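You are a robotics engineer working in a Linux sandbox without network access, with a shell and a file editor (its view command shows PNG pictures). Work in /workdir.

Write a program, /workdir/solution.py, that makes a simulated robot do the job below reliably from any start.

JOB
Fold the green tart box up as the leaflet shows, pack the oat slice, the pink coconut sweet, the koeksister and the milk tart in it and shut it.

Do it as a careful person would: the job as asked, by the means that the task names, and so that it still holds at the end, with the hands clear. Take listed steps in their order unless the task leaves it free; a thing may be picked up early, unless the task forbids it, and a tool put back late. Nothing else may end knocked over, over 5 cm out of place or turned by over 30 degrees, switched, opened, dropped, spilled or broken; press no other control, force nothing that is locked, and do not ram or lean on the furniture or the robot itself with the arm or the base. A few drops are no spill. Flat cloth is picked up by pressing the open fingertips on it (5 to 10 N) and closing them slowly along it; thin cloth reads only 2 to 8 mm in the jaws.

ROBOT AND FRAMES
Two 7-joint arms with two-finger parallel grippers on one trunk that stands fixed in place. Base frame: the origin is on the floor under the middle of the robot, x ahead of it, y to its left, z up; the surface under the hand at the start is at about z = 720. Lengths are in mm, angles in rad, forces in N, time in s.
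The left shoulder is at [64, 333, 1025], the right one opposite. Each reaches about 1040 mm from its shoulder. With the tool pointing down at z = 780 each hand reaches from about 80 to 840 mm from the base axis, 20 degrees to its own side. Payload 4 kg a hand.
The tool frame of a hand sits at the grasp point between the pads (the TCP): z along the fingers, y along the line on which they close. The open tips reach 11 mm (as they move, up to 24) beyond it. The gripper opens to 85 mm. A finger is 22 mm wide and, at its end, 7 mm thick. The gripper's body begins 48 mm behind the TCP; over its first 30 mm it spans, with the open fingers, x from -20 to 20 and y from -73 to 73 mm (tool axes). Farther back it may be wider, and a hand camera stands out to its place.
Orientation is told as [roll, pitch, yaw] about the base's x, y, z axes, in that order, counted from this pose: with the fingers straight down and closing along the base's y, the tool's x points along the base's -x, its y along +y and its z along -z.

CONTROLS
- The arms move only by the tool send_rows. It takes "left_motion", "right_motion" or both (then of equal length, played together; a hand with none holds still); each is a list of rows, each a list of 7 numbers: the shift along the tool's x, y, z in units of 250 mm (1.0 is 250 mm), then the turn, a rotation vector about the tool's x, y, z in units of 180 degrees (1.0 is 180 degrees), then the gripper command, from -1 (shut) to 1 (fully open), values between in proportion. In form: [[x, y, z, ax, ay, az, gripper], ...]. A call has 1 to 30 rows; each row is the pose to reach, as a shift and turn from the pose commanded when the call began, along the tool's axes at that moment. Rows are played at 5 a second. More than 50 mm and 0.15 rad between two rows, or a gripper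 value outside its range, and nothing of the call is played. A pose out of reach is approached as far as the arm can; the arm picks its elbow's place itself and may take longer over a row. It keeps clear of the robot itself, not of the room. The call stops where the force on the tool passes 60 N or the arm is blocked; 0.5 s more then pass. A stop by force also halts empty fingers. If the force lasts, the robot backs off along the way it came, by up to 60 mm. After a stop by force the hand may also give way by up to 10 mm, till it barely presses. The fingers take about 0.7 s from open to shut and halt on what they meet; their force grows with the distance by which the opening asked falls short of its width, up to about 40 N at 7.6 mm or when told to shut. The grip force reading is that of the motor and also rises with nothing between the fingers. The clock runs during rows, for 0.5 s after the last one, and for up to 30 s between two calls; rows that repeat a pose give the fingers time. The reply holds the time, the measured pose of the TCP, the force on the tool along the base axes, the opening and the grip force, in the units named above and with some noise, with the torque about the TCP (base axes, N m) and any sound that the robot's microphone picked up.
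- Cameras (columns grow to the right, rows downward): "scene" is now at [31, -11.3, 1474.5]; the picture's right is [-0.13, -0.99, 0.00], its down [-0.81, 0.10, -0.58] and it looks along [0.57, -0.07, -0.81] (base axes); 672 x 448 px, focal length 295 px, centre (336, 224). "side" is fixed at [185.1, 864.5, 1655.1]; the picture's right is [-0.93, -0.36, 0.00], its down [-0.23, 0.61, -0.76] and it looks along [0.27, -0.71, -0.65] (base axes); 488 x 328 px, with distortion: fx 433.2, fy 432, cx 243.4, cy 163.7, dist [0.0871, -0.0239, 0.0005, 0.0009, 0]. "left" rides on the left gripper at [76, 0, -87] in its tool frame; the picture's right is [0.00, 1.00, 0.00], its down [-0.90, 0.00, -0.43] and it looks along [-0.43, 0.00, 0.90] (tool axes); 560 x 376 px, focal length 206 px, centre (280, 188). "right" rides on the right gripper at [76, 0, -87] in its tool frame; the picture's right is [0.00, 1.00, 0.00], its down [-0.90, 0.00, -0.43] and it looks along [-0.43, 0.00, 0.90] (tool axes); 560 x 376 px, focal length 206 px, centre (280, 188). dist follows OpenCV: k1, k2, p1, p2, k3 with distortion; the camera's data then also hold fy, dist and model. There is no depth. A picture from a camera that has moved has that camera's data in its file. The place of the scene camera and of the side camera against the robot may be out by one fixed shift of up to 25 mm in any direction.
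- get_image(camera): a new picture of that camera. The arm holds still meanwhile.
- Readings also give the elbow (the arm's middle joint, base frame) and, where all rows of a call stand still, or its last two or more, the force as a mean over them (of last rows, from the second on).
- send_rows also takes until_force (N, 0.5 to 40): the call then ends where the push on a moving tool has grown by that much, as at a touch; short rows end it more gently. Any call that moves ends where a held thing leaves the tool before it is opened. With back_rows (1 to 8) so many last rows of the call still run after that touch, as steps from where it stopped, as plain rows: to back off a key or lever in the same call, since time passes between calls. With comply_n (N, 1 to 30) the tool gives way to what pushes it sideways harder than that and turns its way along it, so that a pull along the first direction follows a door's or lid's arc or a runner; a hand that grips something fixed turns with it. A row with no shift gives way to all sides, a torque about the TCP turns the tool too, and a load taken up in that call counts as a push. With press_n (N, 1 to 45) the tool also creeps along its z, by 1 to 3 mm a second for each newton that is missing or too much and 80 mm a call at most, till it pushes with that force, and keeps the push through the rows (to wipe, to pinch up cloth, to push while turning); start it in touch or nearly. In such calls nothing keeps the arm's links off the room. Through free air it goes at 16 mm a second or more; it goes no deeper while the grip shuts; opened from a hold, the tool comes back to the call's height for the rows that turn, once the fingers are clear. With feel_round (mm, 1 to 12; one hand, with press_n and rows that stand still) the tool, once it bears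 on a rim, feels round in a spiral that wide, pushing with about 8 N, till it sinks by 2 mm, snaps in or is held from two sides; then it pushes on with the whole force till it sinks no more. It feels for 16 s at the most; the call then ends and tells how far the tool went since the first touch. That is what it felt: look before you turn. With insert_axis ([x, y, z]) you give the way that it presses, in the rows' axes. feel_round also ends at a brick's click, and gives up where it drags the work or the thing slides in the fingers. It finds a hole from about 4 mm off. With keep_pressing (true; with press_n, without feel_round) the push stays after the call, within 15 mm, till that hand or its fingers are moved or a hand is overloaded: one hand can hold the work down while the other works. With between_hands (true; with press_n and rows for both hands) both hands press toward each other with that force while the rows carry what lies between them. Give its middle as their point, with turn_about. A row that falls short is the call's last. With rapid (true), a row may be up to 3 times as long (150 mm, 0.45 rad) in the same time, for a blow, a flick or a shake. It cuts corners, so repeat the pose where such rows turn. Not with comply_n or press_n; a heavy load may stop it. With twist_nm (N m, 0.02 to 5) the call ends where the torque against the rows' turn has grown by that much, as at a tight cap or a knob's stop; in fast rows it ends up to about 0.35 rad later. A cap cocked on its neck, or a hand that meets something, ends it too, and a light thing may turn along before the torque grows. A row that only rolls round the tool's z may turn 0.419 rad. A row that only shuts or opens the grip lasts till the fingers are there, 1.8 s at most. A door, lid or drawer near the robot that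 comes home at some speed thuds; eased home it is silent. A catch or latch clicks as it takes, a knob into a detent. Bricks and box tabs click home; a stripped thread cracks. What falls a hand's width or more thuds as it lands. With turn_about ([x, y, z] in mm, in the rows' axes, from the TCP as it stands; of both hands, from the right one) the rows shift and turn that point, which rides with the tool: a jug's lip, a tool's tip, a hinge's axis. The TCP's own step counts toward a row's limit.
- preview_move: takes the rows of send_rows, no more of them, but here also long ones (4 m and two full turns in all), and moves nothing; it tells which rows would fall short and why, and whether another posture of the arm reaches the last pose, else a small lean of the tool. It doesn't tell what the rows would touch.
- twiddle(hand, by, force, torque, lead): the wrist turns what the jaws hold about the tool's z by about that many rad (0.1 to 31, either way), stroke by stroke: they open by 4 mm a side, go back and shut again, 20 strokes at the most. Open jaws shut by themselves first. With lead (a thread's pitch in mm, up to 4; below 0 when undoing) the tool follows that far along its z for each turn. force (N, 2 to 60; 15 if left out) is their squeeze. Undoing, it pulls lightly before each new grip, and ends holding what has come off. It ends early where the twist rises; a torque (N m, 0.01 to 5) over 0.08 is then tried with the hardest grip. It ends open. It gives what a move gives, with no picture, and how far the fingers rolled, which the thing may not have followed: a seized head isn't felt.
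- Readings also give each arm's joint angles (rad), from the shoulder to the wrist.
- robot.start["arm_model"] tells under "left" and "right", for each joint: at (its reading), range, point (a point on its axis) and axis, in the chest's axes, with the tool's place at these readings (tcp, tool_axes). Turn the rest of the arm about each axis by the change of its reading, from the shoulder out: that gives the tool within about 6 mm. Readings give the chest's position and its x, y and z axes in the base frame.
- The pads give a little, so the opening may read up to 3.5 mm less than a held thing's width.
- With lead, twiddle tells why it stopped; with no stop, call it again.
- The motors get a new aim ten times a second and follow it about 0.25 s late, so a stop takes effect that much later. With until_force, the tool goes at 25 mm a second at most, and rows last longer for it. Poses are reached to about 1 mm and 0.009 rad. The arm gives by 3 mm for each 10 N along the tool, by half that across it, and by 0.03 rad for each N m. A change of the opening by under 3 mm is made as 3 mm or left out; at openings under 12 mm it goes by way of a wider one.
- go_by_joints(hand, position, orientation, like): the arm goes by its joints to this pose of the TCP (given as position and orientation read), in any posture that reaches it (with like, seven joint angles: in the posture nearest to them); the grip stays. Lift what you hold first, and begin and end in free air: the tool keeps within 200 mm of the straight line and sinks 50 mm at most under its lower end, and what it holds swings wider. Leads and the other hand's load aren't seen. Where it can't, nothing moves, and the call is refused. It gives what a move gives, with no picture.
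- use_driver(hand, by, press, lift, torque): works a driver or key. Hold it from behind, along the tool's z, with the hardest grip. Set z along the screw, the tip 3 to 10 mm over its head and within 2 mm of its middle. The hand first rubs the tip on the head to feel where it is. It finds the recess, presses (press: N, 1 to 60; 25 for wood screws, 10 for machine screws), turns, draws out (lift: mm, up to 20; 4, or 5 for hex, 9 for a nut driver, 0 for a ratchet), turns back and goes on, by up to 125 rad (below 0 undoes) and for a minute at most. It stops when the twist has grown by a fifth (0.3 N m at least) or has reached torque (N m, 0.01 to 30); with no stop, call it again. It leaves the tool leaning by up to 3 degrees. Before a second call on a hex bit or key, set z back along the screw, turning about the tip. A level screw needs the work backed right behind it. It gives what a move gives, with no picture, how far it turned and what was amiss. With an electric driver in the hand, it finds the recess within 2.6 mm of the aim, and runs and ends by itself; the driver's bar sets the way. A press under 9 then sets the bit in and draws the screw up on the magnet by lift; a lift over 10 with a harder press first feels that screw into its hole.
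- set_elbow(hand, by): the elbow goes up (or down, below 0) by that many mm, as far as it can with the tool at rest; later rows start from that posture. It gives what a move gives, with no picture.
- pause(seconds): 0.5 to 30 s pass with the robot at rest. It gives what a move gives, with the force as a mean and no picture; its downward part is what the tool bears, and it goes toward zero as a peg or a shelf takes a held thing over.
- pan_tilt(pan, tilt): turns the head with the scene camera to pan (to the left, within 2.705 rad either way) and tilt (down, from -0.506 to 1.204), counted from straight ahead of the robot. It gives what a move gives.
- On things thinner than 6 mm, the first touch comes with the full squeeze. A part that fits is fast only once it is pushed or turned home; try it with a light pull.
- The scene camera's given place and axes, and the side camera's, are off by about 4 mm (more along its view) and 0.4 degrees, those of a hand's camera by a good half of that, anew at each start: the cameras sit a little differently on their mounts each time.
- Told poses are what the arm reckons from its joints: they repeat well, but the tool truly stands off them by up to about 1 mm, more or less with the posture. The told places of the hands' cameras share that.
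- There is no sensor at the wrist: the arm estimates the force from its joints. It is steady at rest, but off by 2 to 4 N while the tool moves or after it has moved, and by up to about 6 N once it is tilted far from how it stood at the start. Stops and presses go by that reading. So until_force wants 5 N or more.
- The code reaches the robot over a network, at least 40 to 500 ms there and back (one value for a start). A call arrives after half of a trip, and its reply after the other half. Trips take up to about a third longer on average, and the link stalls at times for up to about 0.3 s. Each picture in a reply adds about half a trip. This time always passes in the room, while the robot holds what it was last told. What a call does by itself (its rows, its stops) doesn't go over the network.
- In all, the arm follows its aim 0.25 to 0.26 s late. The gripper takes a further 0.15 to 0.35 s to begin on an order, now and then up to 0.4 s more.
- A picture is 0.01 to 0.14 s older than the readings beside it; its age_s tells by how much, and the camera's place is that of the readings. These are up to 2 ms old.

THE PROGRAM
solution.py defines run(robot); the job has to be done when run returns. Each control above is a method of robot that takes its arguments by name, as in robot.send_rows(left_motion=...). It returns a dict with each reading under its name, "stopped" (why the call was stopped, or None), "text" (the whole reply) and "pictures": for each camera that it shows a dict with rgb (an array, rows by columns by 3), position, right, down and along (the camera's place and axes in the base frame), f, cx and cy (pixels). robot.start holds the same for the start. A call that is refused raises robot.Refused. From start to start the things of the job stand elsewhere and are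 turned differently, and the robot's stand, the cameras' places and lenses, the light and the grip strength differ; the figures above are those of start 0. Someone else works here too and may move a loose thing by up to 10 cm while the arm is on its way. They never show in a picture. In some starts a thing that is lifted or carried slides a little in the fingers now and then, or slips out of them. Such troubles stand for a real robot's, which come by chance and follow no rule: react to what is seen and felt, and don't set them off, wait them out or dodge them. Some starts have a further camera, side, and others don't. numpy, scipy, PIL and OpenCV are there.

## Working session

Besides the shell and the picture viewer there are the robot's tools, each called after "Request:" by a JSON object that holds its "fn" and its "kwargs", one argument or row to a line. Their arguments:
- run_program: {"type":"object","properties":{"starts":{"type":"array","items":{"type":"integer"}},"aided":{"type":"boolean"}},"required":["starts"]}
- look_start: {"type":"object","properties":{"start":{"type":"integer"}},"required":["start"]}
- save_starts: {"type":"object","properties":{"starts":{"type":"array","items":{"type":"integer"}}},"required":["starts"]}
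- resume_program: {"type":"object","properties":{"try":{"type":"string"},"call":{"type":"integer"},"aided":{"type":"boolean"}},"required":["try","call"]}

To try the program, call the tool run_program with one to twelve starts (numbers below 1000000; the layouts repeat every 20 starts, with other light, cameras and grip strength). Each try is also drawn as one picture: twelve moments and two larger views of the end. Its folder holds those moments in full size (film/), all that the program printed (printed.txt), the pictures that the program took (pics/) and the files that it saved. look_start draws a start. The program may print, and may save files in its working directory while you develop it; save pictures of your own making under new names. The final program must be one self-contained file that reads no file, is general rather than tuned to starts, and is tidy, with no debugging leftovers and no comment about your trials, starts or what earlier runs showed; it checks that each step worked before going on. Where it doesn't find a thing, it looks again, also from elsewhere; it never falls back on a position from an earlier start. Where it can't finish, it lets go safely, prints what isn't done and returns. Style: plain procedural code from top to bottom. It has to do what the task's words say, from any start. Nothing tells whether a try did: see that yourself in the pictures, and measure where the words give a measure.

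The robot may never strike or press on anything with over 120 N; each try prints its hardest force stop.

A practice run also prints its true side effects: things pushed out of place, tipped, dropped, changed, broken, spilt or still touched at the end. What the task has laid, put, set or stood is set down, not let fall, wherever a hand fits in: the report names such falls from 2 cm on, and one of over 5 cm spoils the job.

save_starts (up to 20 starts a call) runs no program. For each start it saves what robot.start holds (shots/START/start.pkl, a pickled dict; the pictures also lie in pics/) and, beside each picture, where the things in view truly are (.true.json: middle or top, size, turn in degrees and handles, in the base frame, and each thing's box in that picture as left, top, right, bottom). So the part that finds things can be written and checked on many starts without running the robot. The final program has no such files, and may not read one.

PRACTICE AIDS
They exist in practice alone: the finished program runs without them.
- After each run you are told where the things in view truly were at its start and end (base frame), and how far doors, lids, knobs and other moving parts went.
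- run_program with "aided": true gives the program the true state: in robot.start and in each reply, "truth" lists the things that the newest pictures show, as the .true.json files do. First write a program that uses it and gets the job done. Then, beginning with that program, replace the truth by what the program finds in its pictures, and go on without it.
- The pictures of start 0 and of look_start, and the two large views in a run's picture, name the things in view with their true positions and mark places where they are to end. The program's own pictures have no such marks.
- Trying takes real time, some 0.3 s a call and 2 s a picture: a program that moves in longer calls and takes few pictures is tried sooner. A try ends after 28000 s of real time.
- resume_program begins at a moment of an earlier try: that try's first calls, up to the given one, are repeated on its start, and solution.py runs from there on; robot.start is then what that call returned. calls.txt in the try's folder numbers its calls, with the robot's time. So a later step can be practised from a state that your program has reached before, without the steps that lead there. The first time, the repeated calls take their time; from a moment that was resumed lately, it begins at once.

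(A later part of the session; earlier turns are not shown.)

View /workdir/v/ends100.png

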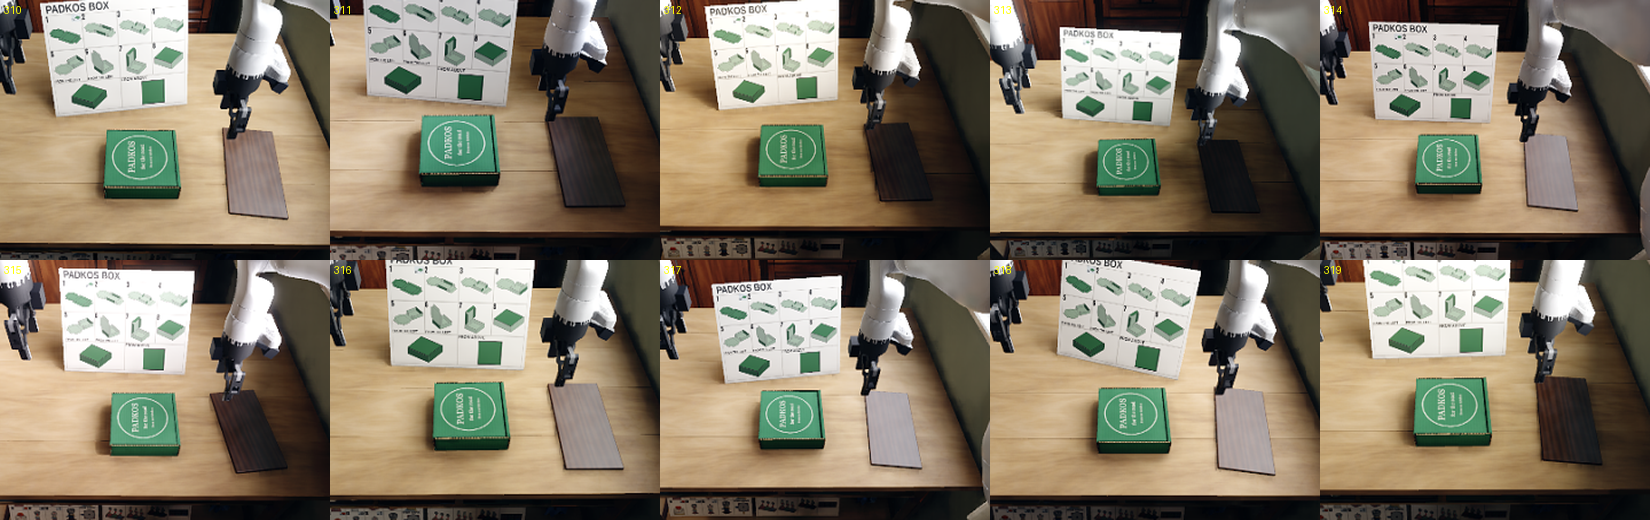

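```bash
cd /workdir && sed -n 686,757p solution.py && sed -n 900,1168p solution.py && sed -n 335,408p runs/100_start314/calls.txt | tr '\n' ';' && ls runs/100_start314/pics | tr '\n' ' '
```

```text
def release_front(robot):
    set_gap(robot, 'right', 50)
    go(robot, 'right', [shifted(aim['right'], -70 * aim['right'].axes[:, 2])], 15)


def press_hard(robot, hand, touch, force):
    """Push straight down from a touching pose, harder than a sunk aim can."""
    go(robot, hand, [touch], 4)
    way = touch.axes.T @ (sunk(hand, touch, 1).place - touch.place)
    rows = {hand + '_motion': [row_for(touch, touch)] * 30}
    reply = note(robot.send_rows(**rows, press_n=force, insert_axis=(way / np.linalg.norm(way)).tolist()))
    aim.update({moved: measured(moved) for moved in (HANDS if reply['stopped'] else [hand])})


def lock_front(robot):
    """Press the ridge of the squeezed wall till its tabs click into the floor, then seat it with the jaws open."""
    grip, touch = aim['right'], at((45, -91, 57), tool(270, 15, V), 0)
    ease_off(robot, 'left')
    travel(robot, 'left', shifted(touch, 10 * UP), 90)
    for squeeze, force in ((8.5, 36), (5.4, 44), (2.3, 44)):
        set_gap(robot, 'right', squeeze)
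        move(robot, 3, left=[touch, sunk('left', touch, 32)],
             right=[pose._replace(gap=squeeze) for pose in (grip, sunk('right', grip, 9))])
        wait(robot, 6)
        if 'click' not in heard:
            press_hard(robot, 'left', touch, force)
        go(robot, 'right', [measured('right')])
        set_gap(robot, 'right', 24)
        if 'click' in heard:
            go(robot, 'left', [sunk('left', touch, 32)], 4)
            wait(robot, 6)
            ease_off(robot, 'left')
            return
        move(robot, 3, left=[shifted(touch, 4 * UP)], right=[grip._replace(gap=24)])
    set_gap(robot, 'right', 50)
    raise Trouble('the tabs of the front wall do not click home')


def look_at_front(robot):
    park(robot, 'right')
    inspect(robot, {'front': range(0, 91, 9), 'inner': range(0, 101, 10)})


def fold_front(robot):
    look_at_front(robot)
    if box['front'] < 35:
        hold_floor(robot, 'left', 0, 35, tool(270, 25, V), 20)
        lift_inner_wall(robot)
        ease_off(robot, 'left')
    hold_back_ears(robot)
    if box['front'] < 35:
        raise_front(robot)
        box.update(ridge=2, inner=16)
        look_at_front(robot)
        if box['front'] < 35:
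            raise Trouble('the front wall does not stand up')
    if box['ridge'] < 30:
        tip_inner_wall(robot)
    box.update(ridge=45, inner=65)
    roll_front(robot)
    lock_front(robot)
    park(robot, 'left')
    release_front(robot)
    park(robot, 'right')
    box.update(front=90, ridge=90, inner=90)
    inspect(robot, {'front': (50, 70, 90)})
    if box['front'] < 80:
        box.update(ridge=45, inner=65)
        raise Trouble('the front wall does not stay locked')


# ---------------------------------------------------------------- leaflet steps 6 and 7: back wall, wings and flap
        bend_flap(robot)
    stand_lid(robot)
    release_front(robot)
    park(robot, 'right')
    look_at_lid(robot)
    if box['back'] + box['lid'] > 80:
        raise Trouble('the lid hangs over the box')


# ---------------------------------------------------------------- packing

NUDGE = 3.1         # the smallest change of the opening that the jaws follow
GRASP = 1           # height of the finger ends over a sweet's underside
WALLS = (91.5, 93)  # from the floor's middle to the middle of the walls
RIM = 54            # height of the walls


def find_sweet(robot, sweet):
    """Search before the box, in it and farther round, each from two places. Gives the sighting and its neighbours."""
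    flat = [(BOARD, 0), (0, 0)]
    piled = [(FLOOR + rise, 0) for rise in (0, TALL / 2, TALL - 1)]
    leaning = [(1.5 + sweet.length / 2 * abs(sin(pitch)), pitch) for pitch in range(-66, 67, 12)]
    views = ((0, -300, 90, flat), (0, 20, 90, piled + leaning), (0, -130, 90, flat + leaning + [(RIM, 0)]),
             (0, -270, 130, flat + leaning), (-120, -280, 90, flat), (100, -280, 90, flat))
    for u, v, yaw, stances in views:
        pictures = []
        for aside in (-55, 55):
            travel(robot, 'right', at(vec(u, v, 170) + aside * tool(yaw)[:, 1], tool(yaw), aim['right'].gap))
            pictures.append(look(robot, 'right'))
        note(robot.set_elbow(hand='right', by=200))
        found = sight(pictures, sweet, (u, v), 140, stances)
        if found and (v < 0 or within_walls(found)):
            levels = piled[:1] if within_walls(found) else flat
            others = {other: sight(pictures, other, found.place, 90, levels) for other in SWEETS if other != sweet}
            return found, {other: sighting for other, sighting in others.items() if sighting}
    raise Trouble(f'the {sweet.name} is not to be seen')


def within_walls(found):
    return np.all(np.abs(found.place[:2]) < WALLS)


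def over_sweet(found, shift, height, gap):
    """The pose with the finger ends that high over the sweet's underside, shifted along and across it."""
    axes = lie(found.yaw, np.clip(found.pitch, -35, 35)) @ DOWNWARD
    middle = found.place + lie(found.yaw, found.pitch) @ (shift + TALL / 2 * UP)
    return at(middle + (TALL / 2 - height) * axes[:, 2], axes, gap)


def room_for(pose, neighbours):
    """The least distance from the open fingers to the walls of the box and to the neighbouring sweets."""
    back, x, y, side = np.meshgrid(np.arange(0, 73, 6), np.linspace(-1, 1, 7), np.linspace(0, 1, 6), (-1, 1))
    fingers = np.stack([x * (11 + back / 8), side * (pose.gap / 2 + y * np.interp(back, (18, 51), (10, 31))),
                        reach(pose.gap) - back], -1)
    points = in_box(pose.place + fingers.reshape(-1, 3) @ pose.axes.T)
    room = np.maximum(np.abs(np.max(np.abs(points[:, :2]) - WALLS, 1)) - 5, points[:, 2] - RIM).min()
    for other, sighting in neighbours.items():
        local = (points - sighting.place - TALL / 2 * UP) @ lie(sighting.yaw, 0)
        room = min(room, np.max(np.abs(local) - vec(other.length, other.width, TALL) / 2, 1).min())
    return room


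def free_grasp(sweet, found, neighbours):
    """The turn and the shift of the hand that keep its open fingers best clear of the sweet and of all else."""
    def merit(grasp):
        turned, (along, across, _) = grasp
        room = room_for(over_sweet(*grasp, GRASP, sweet.grip + 6 * NUDGE), neighbours)
        return min(5, room, 8 - abs(across)) - 0.1 * abs(along) - 0.01 * abs(turned.yaw - found.yaw)

    round_ = sweet.length == sweet.width
    yaws = range(30, 181, 15) if round_ and not found.pitch else [found.yaw]
    best = max(((found._replace(yaw=yaw), vec(along, across, 0)) for yaw in yaws
                for along in ((0, -5, 5) if round_ else (0, -6, 6, -12, 12)) for across in (0, -2, 2, -4, 4, -6, 6)),
               key=merit)
    if merit(best) < -6:
        raise Trouble(f'there is no room for the fingers beside the {sweet.name}')
    return best


def pick_sweet(robot, sweet, found, shift, grip):
    """Close in on the sweet, look again and shut the jaws on it gently. Tells whether it got that far."""
    opening = sweet.grip + 6 * NUDGE
    travel(robot, 'right', over_sweet(found, shift, 60, opening), 80)
    go(robot, 'right', [over_sweet(found, shift, 32, opening)], 10)
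    if not within_walls(found):
        near = sight([look(robot, 'right')], sweet, found.place, 8, [(found.place[2], found.pitch)])
        if not near:
            return False
        if not found.pitch:
            turned = sweet.length > sweet.width and abs(sin(near.yaw - found.yaw)) > 0.2
            if turned or np.linalg.norm(near.place - found.place) > 6:
                return False
            found = found._replace(place=near.place)
    go(robot, 'right', [over_sweet(found, shift, 30, opening)])
    short = feel_way(robot, 'right', over_sweet(found, shift, GRASP, opening), 2)
    if short > 9:
        return False
    height = GRASP + short
    go(robot, 'right', [over_sweet(found, shift * (1, max(k - 2, 0) / 4, 0), height, grip + k * NUDGE)
                        for k in (5, 4, 3, 2, 1, 0) for _ in range(4)])
    go(robot, 'right', [over_sweet(found, shift * U, height + 15, grip)], 5)
    return True


def in_jaws(robot, sweet):
    """Where the sweet shows between the fingers, if it does."""
    pose = aim['right']
    ends = in_box(pose.place) - reach(pose.gap) * UP
    stances = [(ends[2] - GRASP - slide, pitch) for slide in (0, 6, 12) for pitch in (0, -20, 20)]
    return sight([look(robot, 'right')], sweet, ends, 16, stances, 0.62)


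def bring_to(robot, spot, height):
    """Carry the sweet to that height over the spot, square over the front wall and clear of the sides."""
    lane = max(in_box(aim['right'].place)[1], -170)
    go(robot, 'right', [above(aim['right'], height),
                        *(at((spot[0], v, height), tool(90), aim['right'].gap) for v in (lane, spot[1]))], 25)


def set_down(robot, sweet, spot):
    """Lower the jaws till the sweet bears, and open them there. Tells whether they got down to the floor."""
    def hand(height, opening=0):
        return at((*spot, height), tool(90), aim['right'].gap + opening)

    go(robot, 'right', [hand(62)], 8)
    for _ in range(3):
        short = feel_way(robot, 'right', hand(FLOOR + GRASP), 3)
        if short < 9 or not in_jaws(robot, sweet):
            break
    go(robot, 'right', [hand(FLOOR + GRASP + short, 3 * NUDGE)] * 6)
    go(robot, 'right', [above(aim['right'], 80)], 15)
    return short < 15


def carry_sweet(robot, sweet):
    """Bring the sweet from wherever it lies to its place in the box, and again if it slips on the way."""
    slips, slipped = 0, False
    for _ in range(6):
        found, neighbours = find_sweet(robot, sweet)
        if not slipped and not found.pitch and np.linalg.norm(found.place - (*sweet.spot, FLOOR)) < 8:
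            return
        found, shift = free_grasp(sweet, found, neighbours)
        if not pick_sweet(robot, sweet, found, shift, sweet.grip - 0.7 * (slips > 1)):
            continue
        spot = sweet.spot + vec(0, shift[0])
        bring_to(robot, spot, 68 + 0.5 * max(abs(found.pitch) - 30, 0))
        slipped = not (in_jaws(robot, sweet) and set_down(robot, sweet, spot))
        if slipped:
            slips += 1
        elif sight([look(robot, 'right')], sweet, sweet.spot, 6, [(FLOOR, 0)]):
            return
    raise Trouble(f'the {sweet.name} is not in its place')


def pack_sweet(robot, sweet):
    park(robot, 'right')
    look_at_lid(robot)
    try:
        carry_sweet(robot, sweet)
    except Trouble:
        if aim['right'].gap <= sweet.grip:      # it may still be in the jaws, which must not open high up
            bring_to(robot, sweet.spot, 68)
            set_down(robot, sweet, sweet.spot)
        raise


# ---------------------------------------------------------------- leaflet step 8: shutting the lid

def front_tip(v, height, lean):
    """The pose of the shut right fingers with their inner edge at this point of the box's middle plane."""
    return at((0, v, height), tool(90, lean, -V), 0, x=-11)


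def lower_lid(robot):
    """Stand the back wall up and push the lid over till its wings are between the sides."""
    back, lid = min(box['back'], 50), min(box['lid'], 55)
    slope = back + lid - 35
    travel(robot, 'right', front_tip(-115, 35, 30), 100)
    go(robot, 'right', [front_tip(-98.5, 35, 30)], 4)
    go(robot, 'left', [behind_lid(back, lid, 290, 70, off=30), behind_lid(back, lid, 170, slope, off=50),
                       behind_lid(back, lid, 40, slope, off=14)], 25)
    go(robot, 'left', [behind_lid(back + (90 - back) * k, lid, 40, slope + (55 - slope) * k)
                       for k in np.linspace(0, 1, 8)], 4)
    go(robot, 'left', [behind_lid(93, 25, 44, 58), behind_lid(93, 35, 47, 60)], 3)
    go(robot, 'left', [behind_lid(93, 45, 50, 62), behind_lid(93, 58, 52, 66)], 2)
    if np.linalg.norm(measured('left').place - aim['left'].place) > 6:
        go(robot, 'left', [behind_lid(93, 30, 44, 58), behind_lid(45, 20, 40, 30)], 6)
        raise Trouble('the wings do not go in between the sides')


def tuck_flap(robot):
    """Hold the lid ajar, with one finger on it and one behind the back wall, and steer the flap in."""
    go(robot, 'left', [behind_lid(93, 58, 52, 66, gap) for gap in range(10, 70, 10)]
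       + [behind_lid(92, 64, 52, 62, 60)] + [behind_lid(91, 69, 52, 60, gap) for gap in (60, 55, 51, 51, 51)], 2)
    go(robot, 'right', [front_tip(-125, 45, 30), front_tip(-135, 97, 20), front_tip(-108, 96, 15)], 8)
    go(robot, 'right', [front_tip(-90, 93, 12), front_tip(-75, 90, 10)], 2)
    box.update(back=87, lid=73, flap=105)
    inspect(robot, {'lid': range(61, 90, 4), 'flap': (66, 105)})
    if box['flap'] < 80:
        box.update(back=50, lid=50, flap=65)
        raise Trouble('the flap does not fold in over the front wall')
    move(robot, 2, right=[front_tip(-82, 59, 10)], left=[behind_lid(91, 88, 52, 60, 52)])
    move(robot, 6, right=[front_tip(-100, 62, 10), front_tip(-105, 105, 10), front_tip(-55, 105, 0)],
         left=[behind_lid(91, 84, 52, 60, 52)])
    go(robot, 'right', [front_tip(-55, 75, 0), front_tip(-58, 55, 0)], 3)
    wait(robot, 10)
    move(robot, 10, right=[front_tip(-58, 62, 0), front_tip(-90, 130, 10)],
         left=[behind_lid(91, 81, 52, 60, 65), behind_lid(91, 30, 90, 70, 65, 50)])


def shut_lid(robot):
    park(robot, 'right')
    look_at_lid(robot, 60)
    if box['back'] + box['lid'] < 160:
        lower_lid(robot)
        tuck_flap(robot)
        for hand in HANDS:
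            park(robot, hand)
        wait(robot, 5)
    box.update(back=88, lid=92)
    inspect(robot, {'back': range(46, 95, 7), 'lid': range(50, 98, 7), 'flap': (20, 88)})
    if box['back'] < 78 or box['back'] + box['lid'] < 174:
        box['flap'] = 65
        raise Trouble('the lid does not stay shut')


# ---------------------------------------------------------------- the job

def let_go(robot):
    """Take the load off, open the jaws, and draw both hands back and away."""
    for hand in HANDS:
        with suppress(Trouble, robot.Refused):
            go(robot, hand, [measured(hand)], 8)
            set_gap(robot, hand, min(aim[hand].gap + 14, 85))
            go(robot, hand, [shifted(aim[hand], -70 * aim[hand].axes[:, 2])._replace(gap=85)], 8)
        with suppress(Trouble, robot.Refused):
            note(robot.set_elbow(hand=hand, by=200))
            park(robot, hand)


def attempt(robot, step, arguments):
    """Do a step, up to three times. Tells whether it worked."""
    for _ in range(3):
        try:
            step(robot, *arguments)
            return True
        except (Trouble, robot.Refused) as trouble:
            print(f'Setback: {trouble}.')
            let_go(robot)
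    return False


def run(robot):
    steps = [('find the flat box', survey),
             *((f'fold up the {SIDES[su]} side', fold_side, su) for su in (1, -1)),
             *((f'fold in the {ENDS[sv]} ears', fold_ears, sv) for sv in (1, -1)),
             ('roll and lock the front wall', fold_front),
             ('fold the back wall, the wings and the flap', fold_lid),
             *((f'pack the {sweet.name}', pack_sweet, sweet) for sweet in SWEETS),
             ('shut the lid', shut_lid)]
    note(robot.start)
    for hand in HANDS:
        aim[hand] = Pose(None, None, min(now[hand + '_gripper_width'], 85))
        aim[hand] = measured(hand)
    for k, (_, step, *arguments) in enumerate(steps):
        if not attempt(robot, step, arguments):
            print('Not done:', '; '.join(name for name, *_ in steps[k:]) + '.')
            return
    print('The box is folded, packed and shut.')
335 795.5 s set_elbow;336 795.6 s get_image;337 795.7 s get_image;338 795.8 s get_image;339 797.6 s send_rows;340 797.7 s get_image;341 799.2 s send_rows;342 799.3 s get_image;343 800.2 s set_elbow;344 805.9 s send_rows;345 806.7 s send_rows;346 807.9 s send_rows;347 807.9 s get_image;348 808.8 s send_rows;349 812.4 s send_rows;350 818.7 s send_rows;351 819.9 s send_rows;352 823.5 s send_rows;353 823.5 s get_image;354 826.8 s send_rows;355 826.9 s get_image;356 828.4 s send_rows;357 828.4 s get_image;358 829.5 s set_elbow;359 835.4 s send_rows;360 836.2 s send_rows;361 837.4 s send_rows;362 837.5 s get_image;363 838.3 s send_rows;364 841.9 s send_rows;365 847.3 s send_rows;366 848.5 s send_rows;367 852.1 s send_rows;368 852.2 s get_image;369 855.0 s send_rows;370 855.1 s get_image;371 856.6 s send_rows;372 856.7 s get_image;373 857.6 s set_elbow;374 863.6 s send_rows;375 864.4 s send_rows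;376 865.6 s send_rows;377 865.7 s get_image;378 866.6 s send_rows;379 870.2 s send_rows;380 875.6 s send_rows;381 876.7 s send_rows;382 880.3 s send_rows;383 880.4 s get_image;384 881.5 s send_rows;385 886.0 s send_rows;386 888.2 s send_rows;387 890.0 s send_rows;388 890.1 s get_image;389 891.9 s send_rows;390 892.8 s set_elbow;391 893.8 s send_rows;392 894.7 s set_elbow;393 894.8 s get_image;394 894.9 s get_image;395 895.0 s get_image;396 897.6 s send_rows;397 897.7 s get_image;398 899.9 s send_rows;399 899.9 s get_image;400 900.9 s set_elbow;401 905.8 s send_rows;402 907.4 s send_rows;403 908.5 s send_rows;404 908.6 s get_image;405 909.5 s send_rows;406 913.1 s send_rows;407 920.0 s send_rows;408 920.7 s send_rows;000_left.json 000_left.png 000_right.json 000_right.png 000_scene.json 000_scene.png 000_side.json 000_side.png 006_scene.json 006_scene.png 008_left.json 008_left.png 012_left.json 012_left.png 014_left.json 014_left.png 019_right.json 019_right.png 023_right.json 023_right.png 025_right.json 025_right.png 035_scene.json 035_scene.png 036_left.json 036_left.png 037_right.json 037_right.png 054_scene.json 054_scene.png 055_left.json 055_left.png 056_right.json 056_right.png 066_scene.json 066_scene.png 067_left.json 067_left.png 068_right.json 068_right.png 085_scene.json 085_scene.png 086_left.json 086_left.png 087_right.json 087_right.png 095_scene.json 095_scene.png 096_left.json 096_left.png 097_right.json 097_right.png 115_scene.json 115_scene.png 116_left.json 116_left.png 117_right.json 117_right.png 125_scene.json 125_scene.png 126_left.json 126_left.png 127_right.json 127_right.png 144_scene.json 144_scene.png 145_left.json 145_left.png 146_right.json 146_right.png 152_scene.json 152_scene.png 153_left.json 153_left.png 154_right.json 154_right.png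 158_scene.json 158_scene.png 159_left.json 159_left.png 160_right.json 160_right.png 182_scene.json 182_scene.png 183_left.json 183_left.png 184_right.json 184_right.png 232_scene.json 232_scene.png 233_left.json 233_left.png 234_right.json 234_right.png 237_scene.json 237_scene.png 238_left.json 238_left.png 239_right.json 239_right.png 244_scene.json 244_scene.png 245_left.json 245_left.png 246_right.json 246_right.png 263_scene.json 263_scene.png 264_left.json 264_left.png 265_right.json 265_right.png 275_scene.json 275_scene.png 276_left.json 276_left.png 277_right.json 277_right.png 287_scene.json 287_scene.png 288_left.json 288_left.png 289_right.json 289_right.png 298_scene.json 298_scene.png 299_left.json 299_left.png 300_right.json 300_right.png 314_scene.json 314_scene.png 315_left.json 315_left.png 316_right.json 316_right.png 321_scene.json 321_scene.png 322_left.json 322_left.png 323_right.json 323_right.png 325_right.json 325_right.png 327_right.json 327_right.png 332_right.json 332_right.png 338_right.json 338_right.png 344_right.json 344_right.png 349_scene.json 349_scene.png 350_left.json 350_left.png 351_right.json 351_right.png 353_right.json 353_right.png 355_right.json 355_right.png 360_right.json 360_right.png 366_right.json 366_right.png 371_right.json 371_right.png 377_scene.json 377_scene.png 378_left.json 378_left.png 379_right.json 379_right.png 381_right.json 381_right.png 383_right.json 383_right.png 388_right.json 388_right.png 394_right.json 394_right.png 396_right.json 396_right.png 398_right.json 398_right.png 403_right.json 403_right.png 410_right.json 410_right.png 412_right.json 412_right.png 414_right.json 414_right.png 419_right.json 419_right.png 425_right.json 425_right.png 431_right.json 431_right.png 436_scene.json 436_scene.png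 437_left.json 437_left.png 438_right.json 438_right.png 440_right.json 440_right.png 442_right.json 442_right.png 447_right.json 447_right.png 455_right.json 455_right.png 460_right.json 460_right.png 465_scene.json 465_scene.png 466_left.json 466_left.png 467_right.json 467_right.png 480_scene.json 480_scene.png 481_left.json 481_left.png 482_right.json 482_right.png 493_scene.json 493_scene.png 494_left.json 494_left.png 495_right.json 495_right.png 
```

```bash
cd /workdir && python3 - <<'E'
from PIL import Image, ImageDraw
names=['383','388','394','396','398','403','410','412','414','419','425','431']
W=Image.new('RGB',(4*420,3*282))
for k,n in enumerate(names):
    im=Image.open(f'runs/100_start314/pics/{n}_right.png').convert('RGB').resize((420,282))
    ImageDraw.Draw(im).text((4,4),n,fill='yellow')
    W.paste(im,((k%4)*420,(k//4)*282))
W.save('v/koek314.png')
E
```

```text
(no output)
```

View /workdir/v/koek314.png

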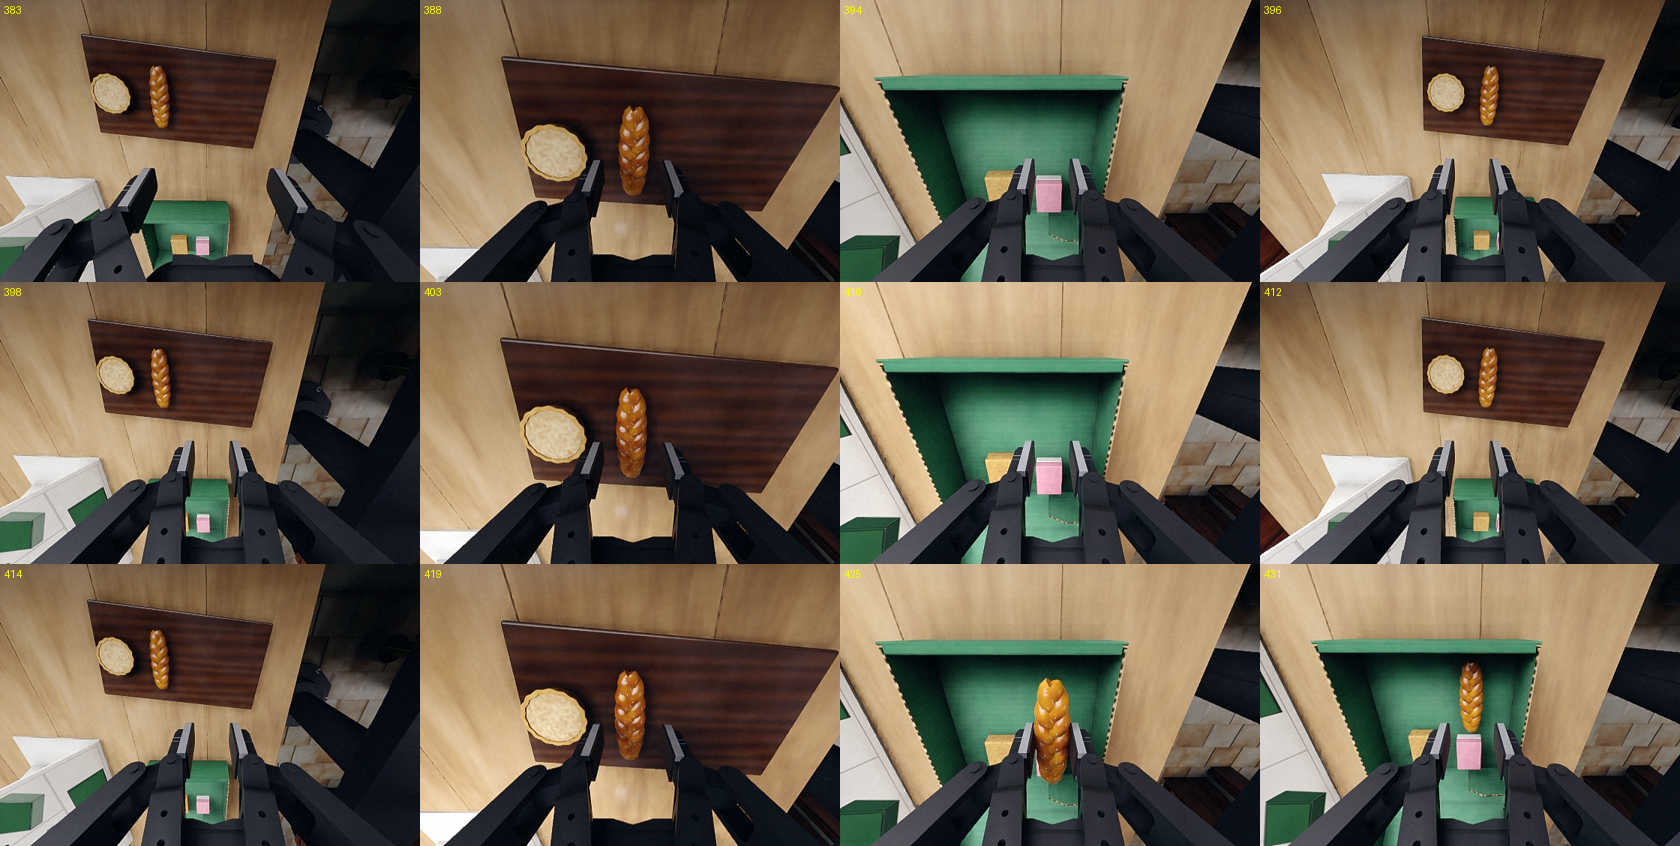

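```bash
cd /workdir && python3 - <<'E'
from PIL import Image, ImageDraw
import glob, os
W=Image.new('RGB',(5*336,2*226))
for r,(run,call) in enumerate((('099_start304',311),('100_start315',283))):
    lines=[l.split() for l in open(f'runs/{run}/calls.txt')]
    pics=sorted(set(os.path.basename(p)[:-4] for p in glob.glob(f'runs/{run}/pics/*.png') if not os.path.basename(p).startswith('000')))
    gi=[int(l[0]) for l in lines if l[3]=='get_image']
    print(run,len(pics),len(gi))
    idx=[k for k,c in enumerate(gi) if c>call][0]
    for k,j in enumerate(range(idx-1,idx+4)):
        im=Image.open(f'runs/{run}/pics/{pics[j]}.png').convert('RGB').resize((336,226))
        ImageDraw.Draw(im).text((4,4),f'{run} call {gi[j]}',fill='yellow')
        W.paste(im,(k*336,r*226))
W.save('v/relook.png')
E
md5sum solution.py runs/100_start319/solution.py runs/099_start300/solution.py
```

```text
099_start304 108 108
100_start315 108 108
ef8842b2b8d976fb2e771567d36803be  solution.py
ef8842b2b8d976fb2e771567d36803be  runs/100_start319/solution.py
ef8842b2b8d976fb2e771567d36803be  runs/099_start300/solution.py
```

View /workdir/v/relook.png

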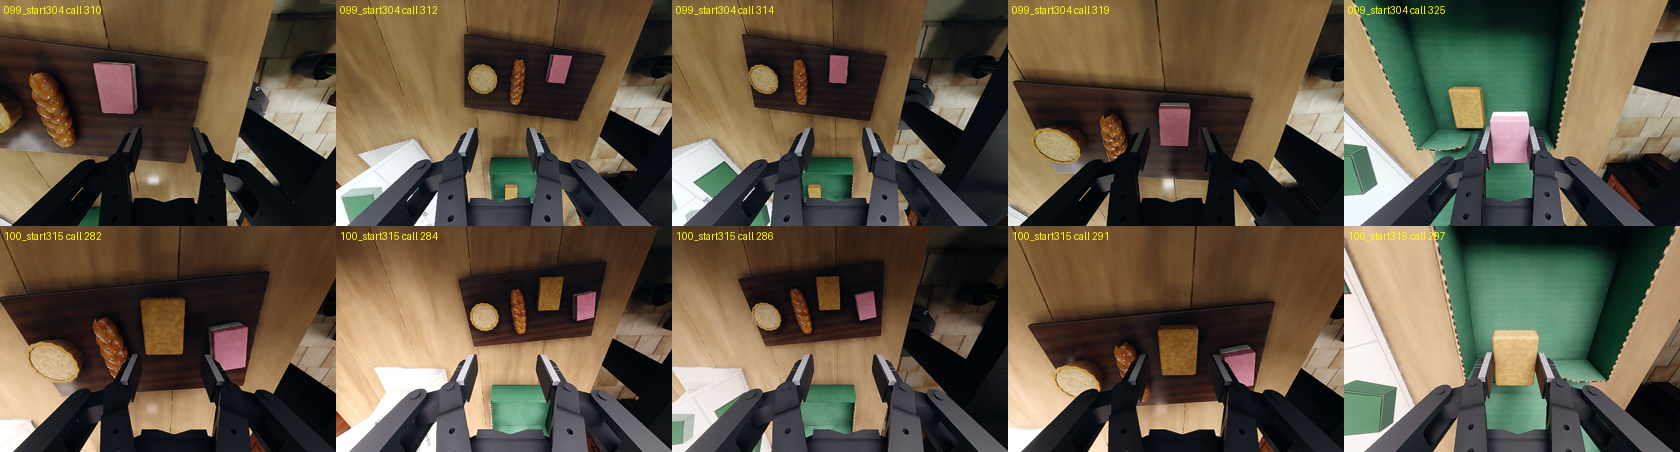

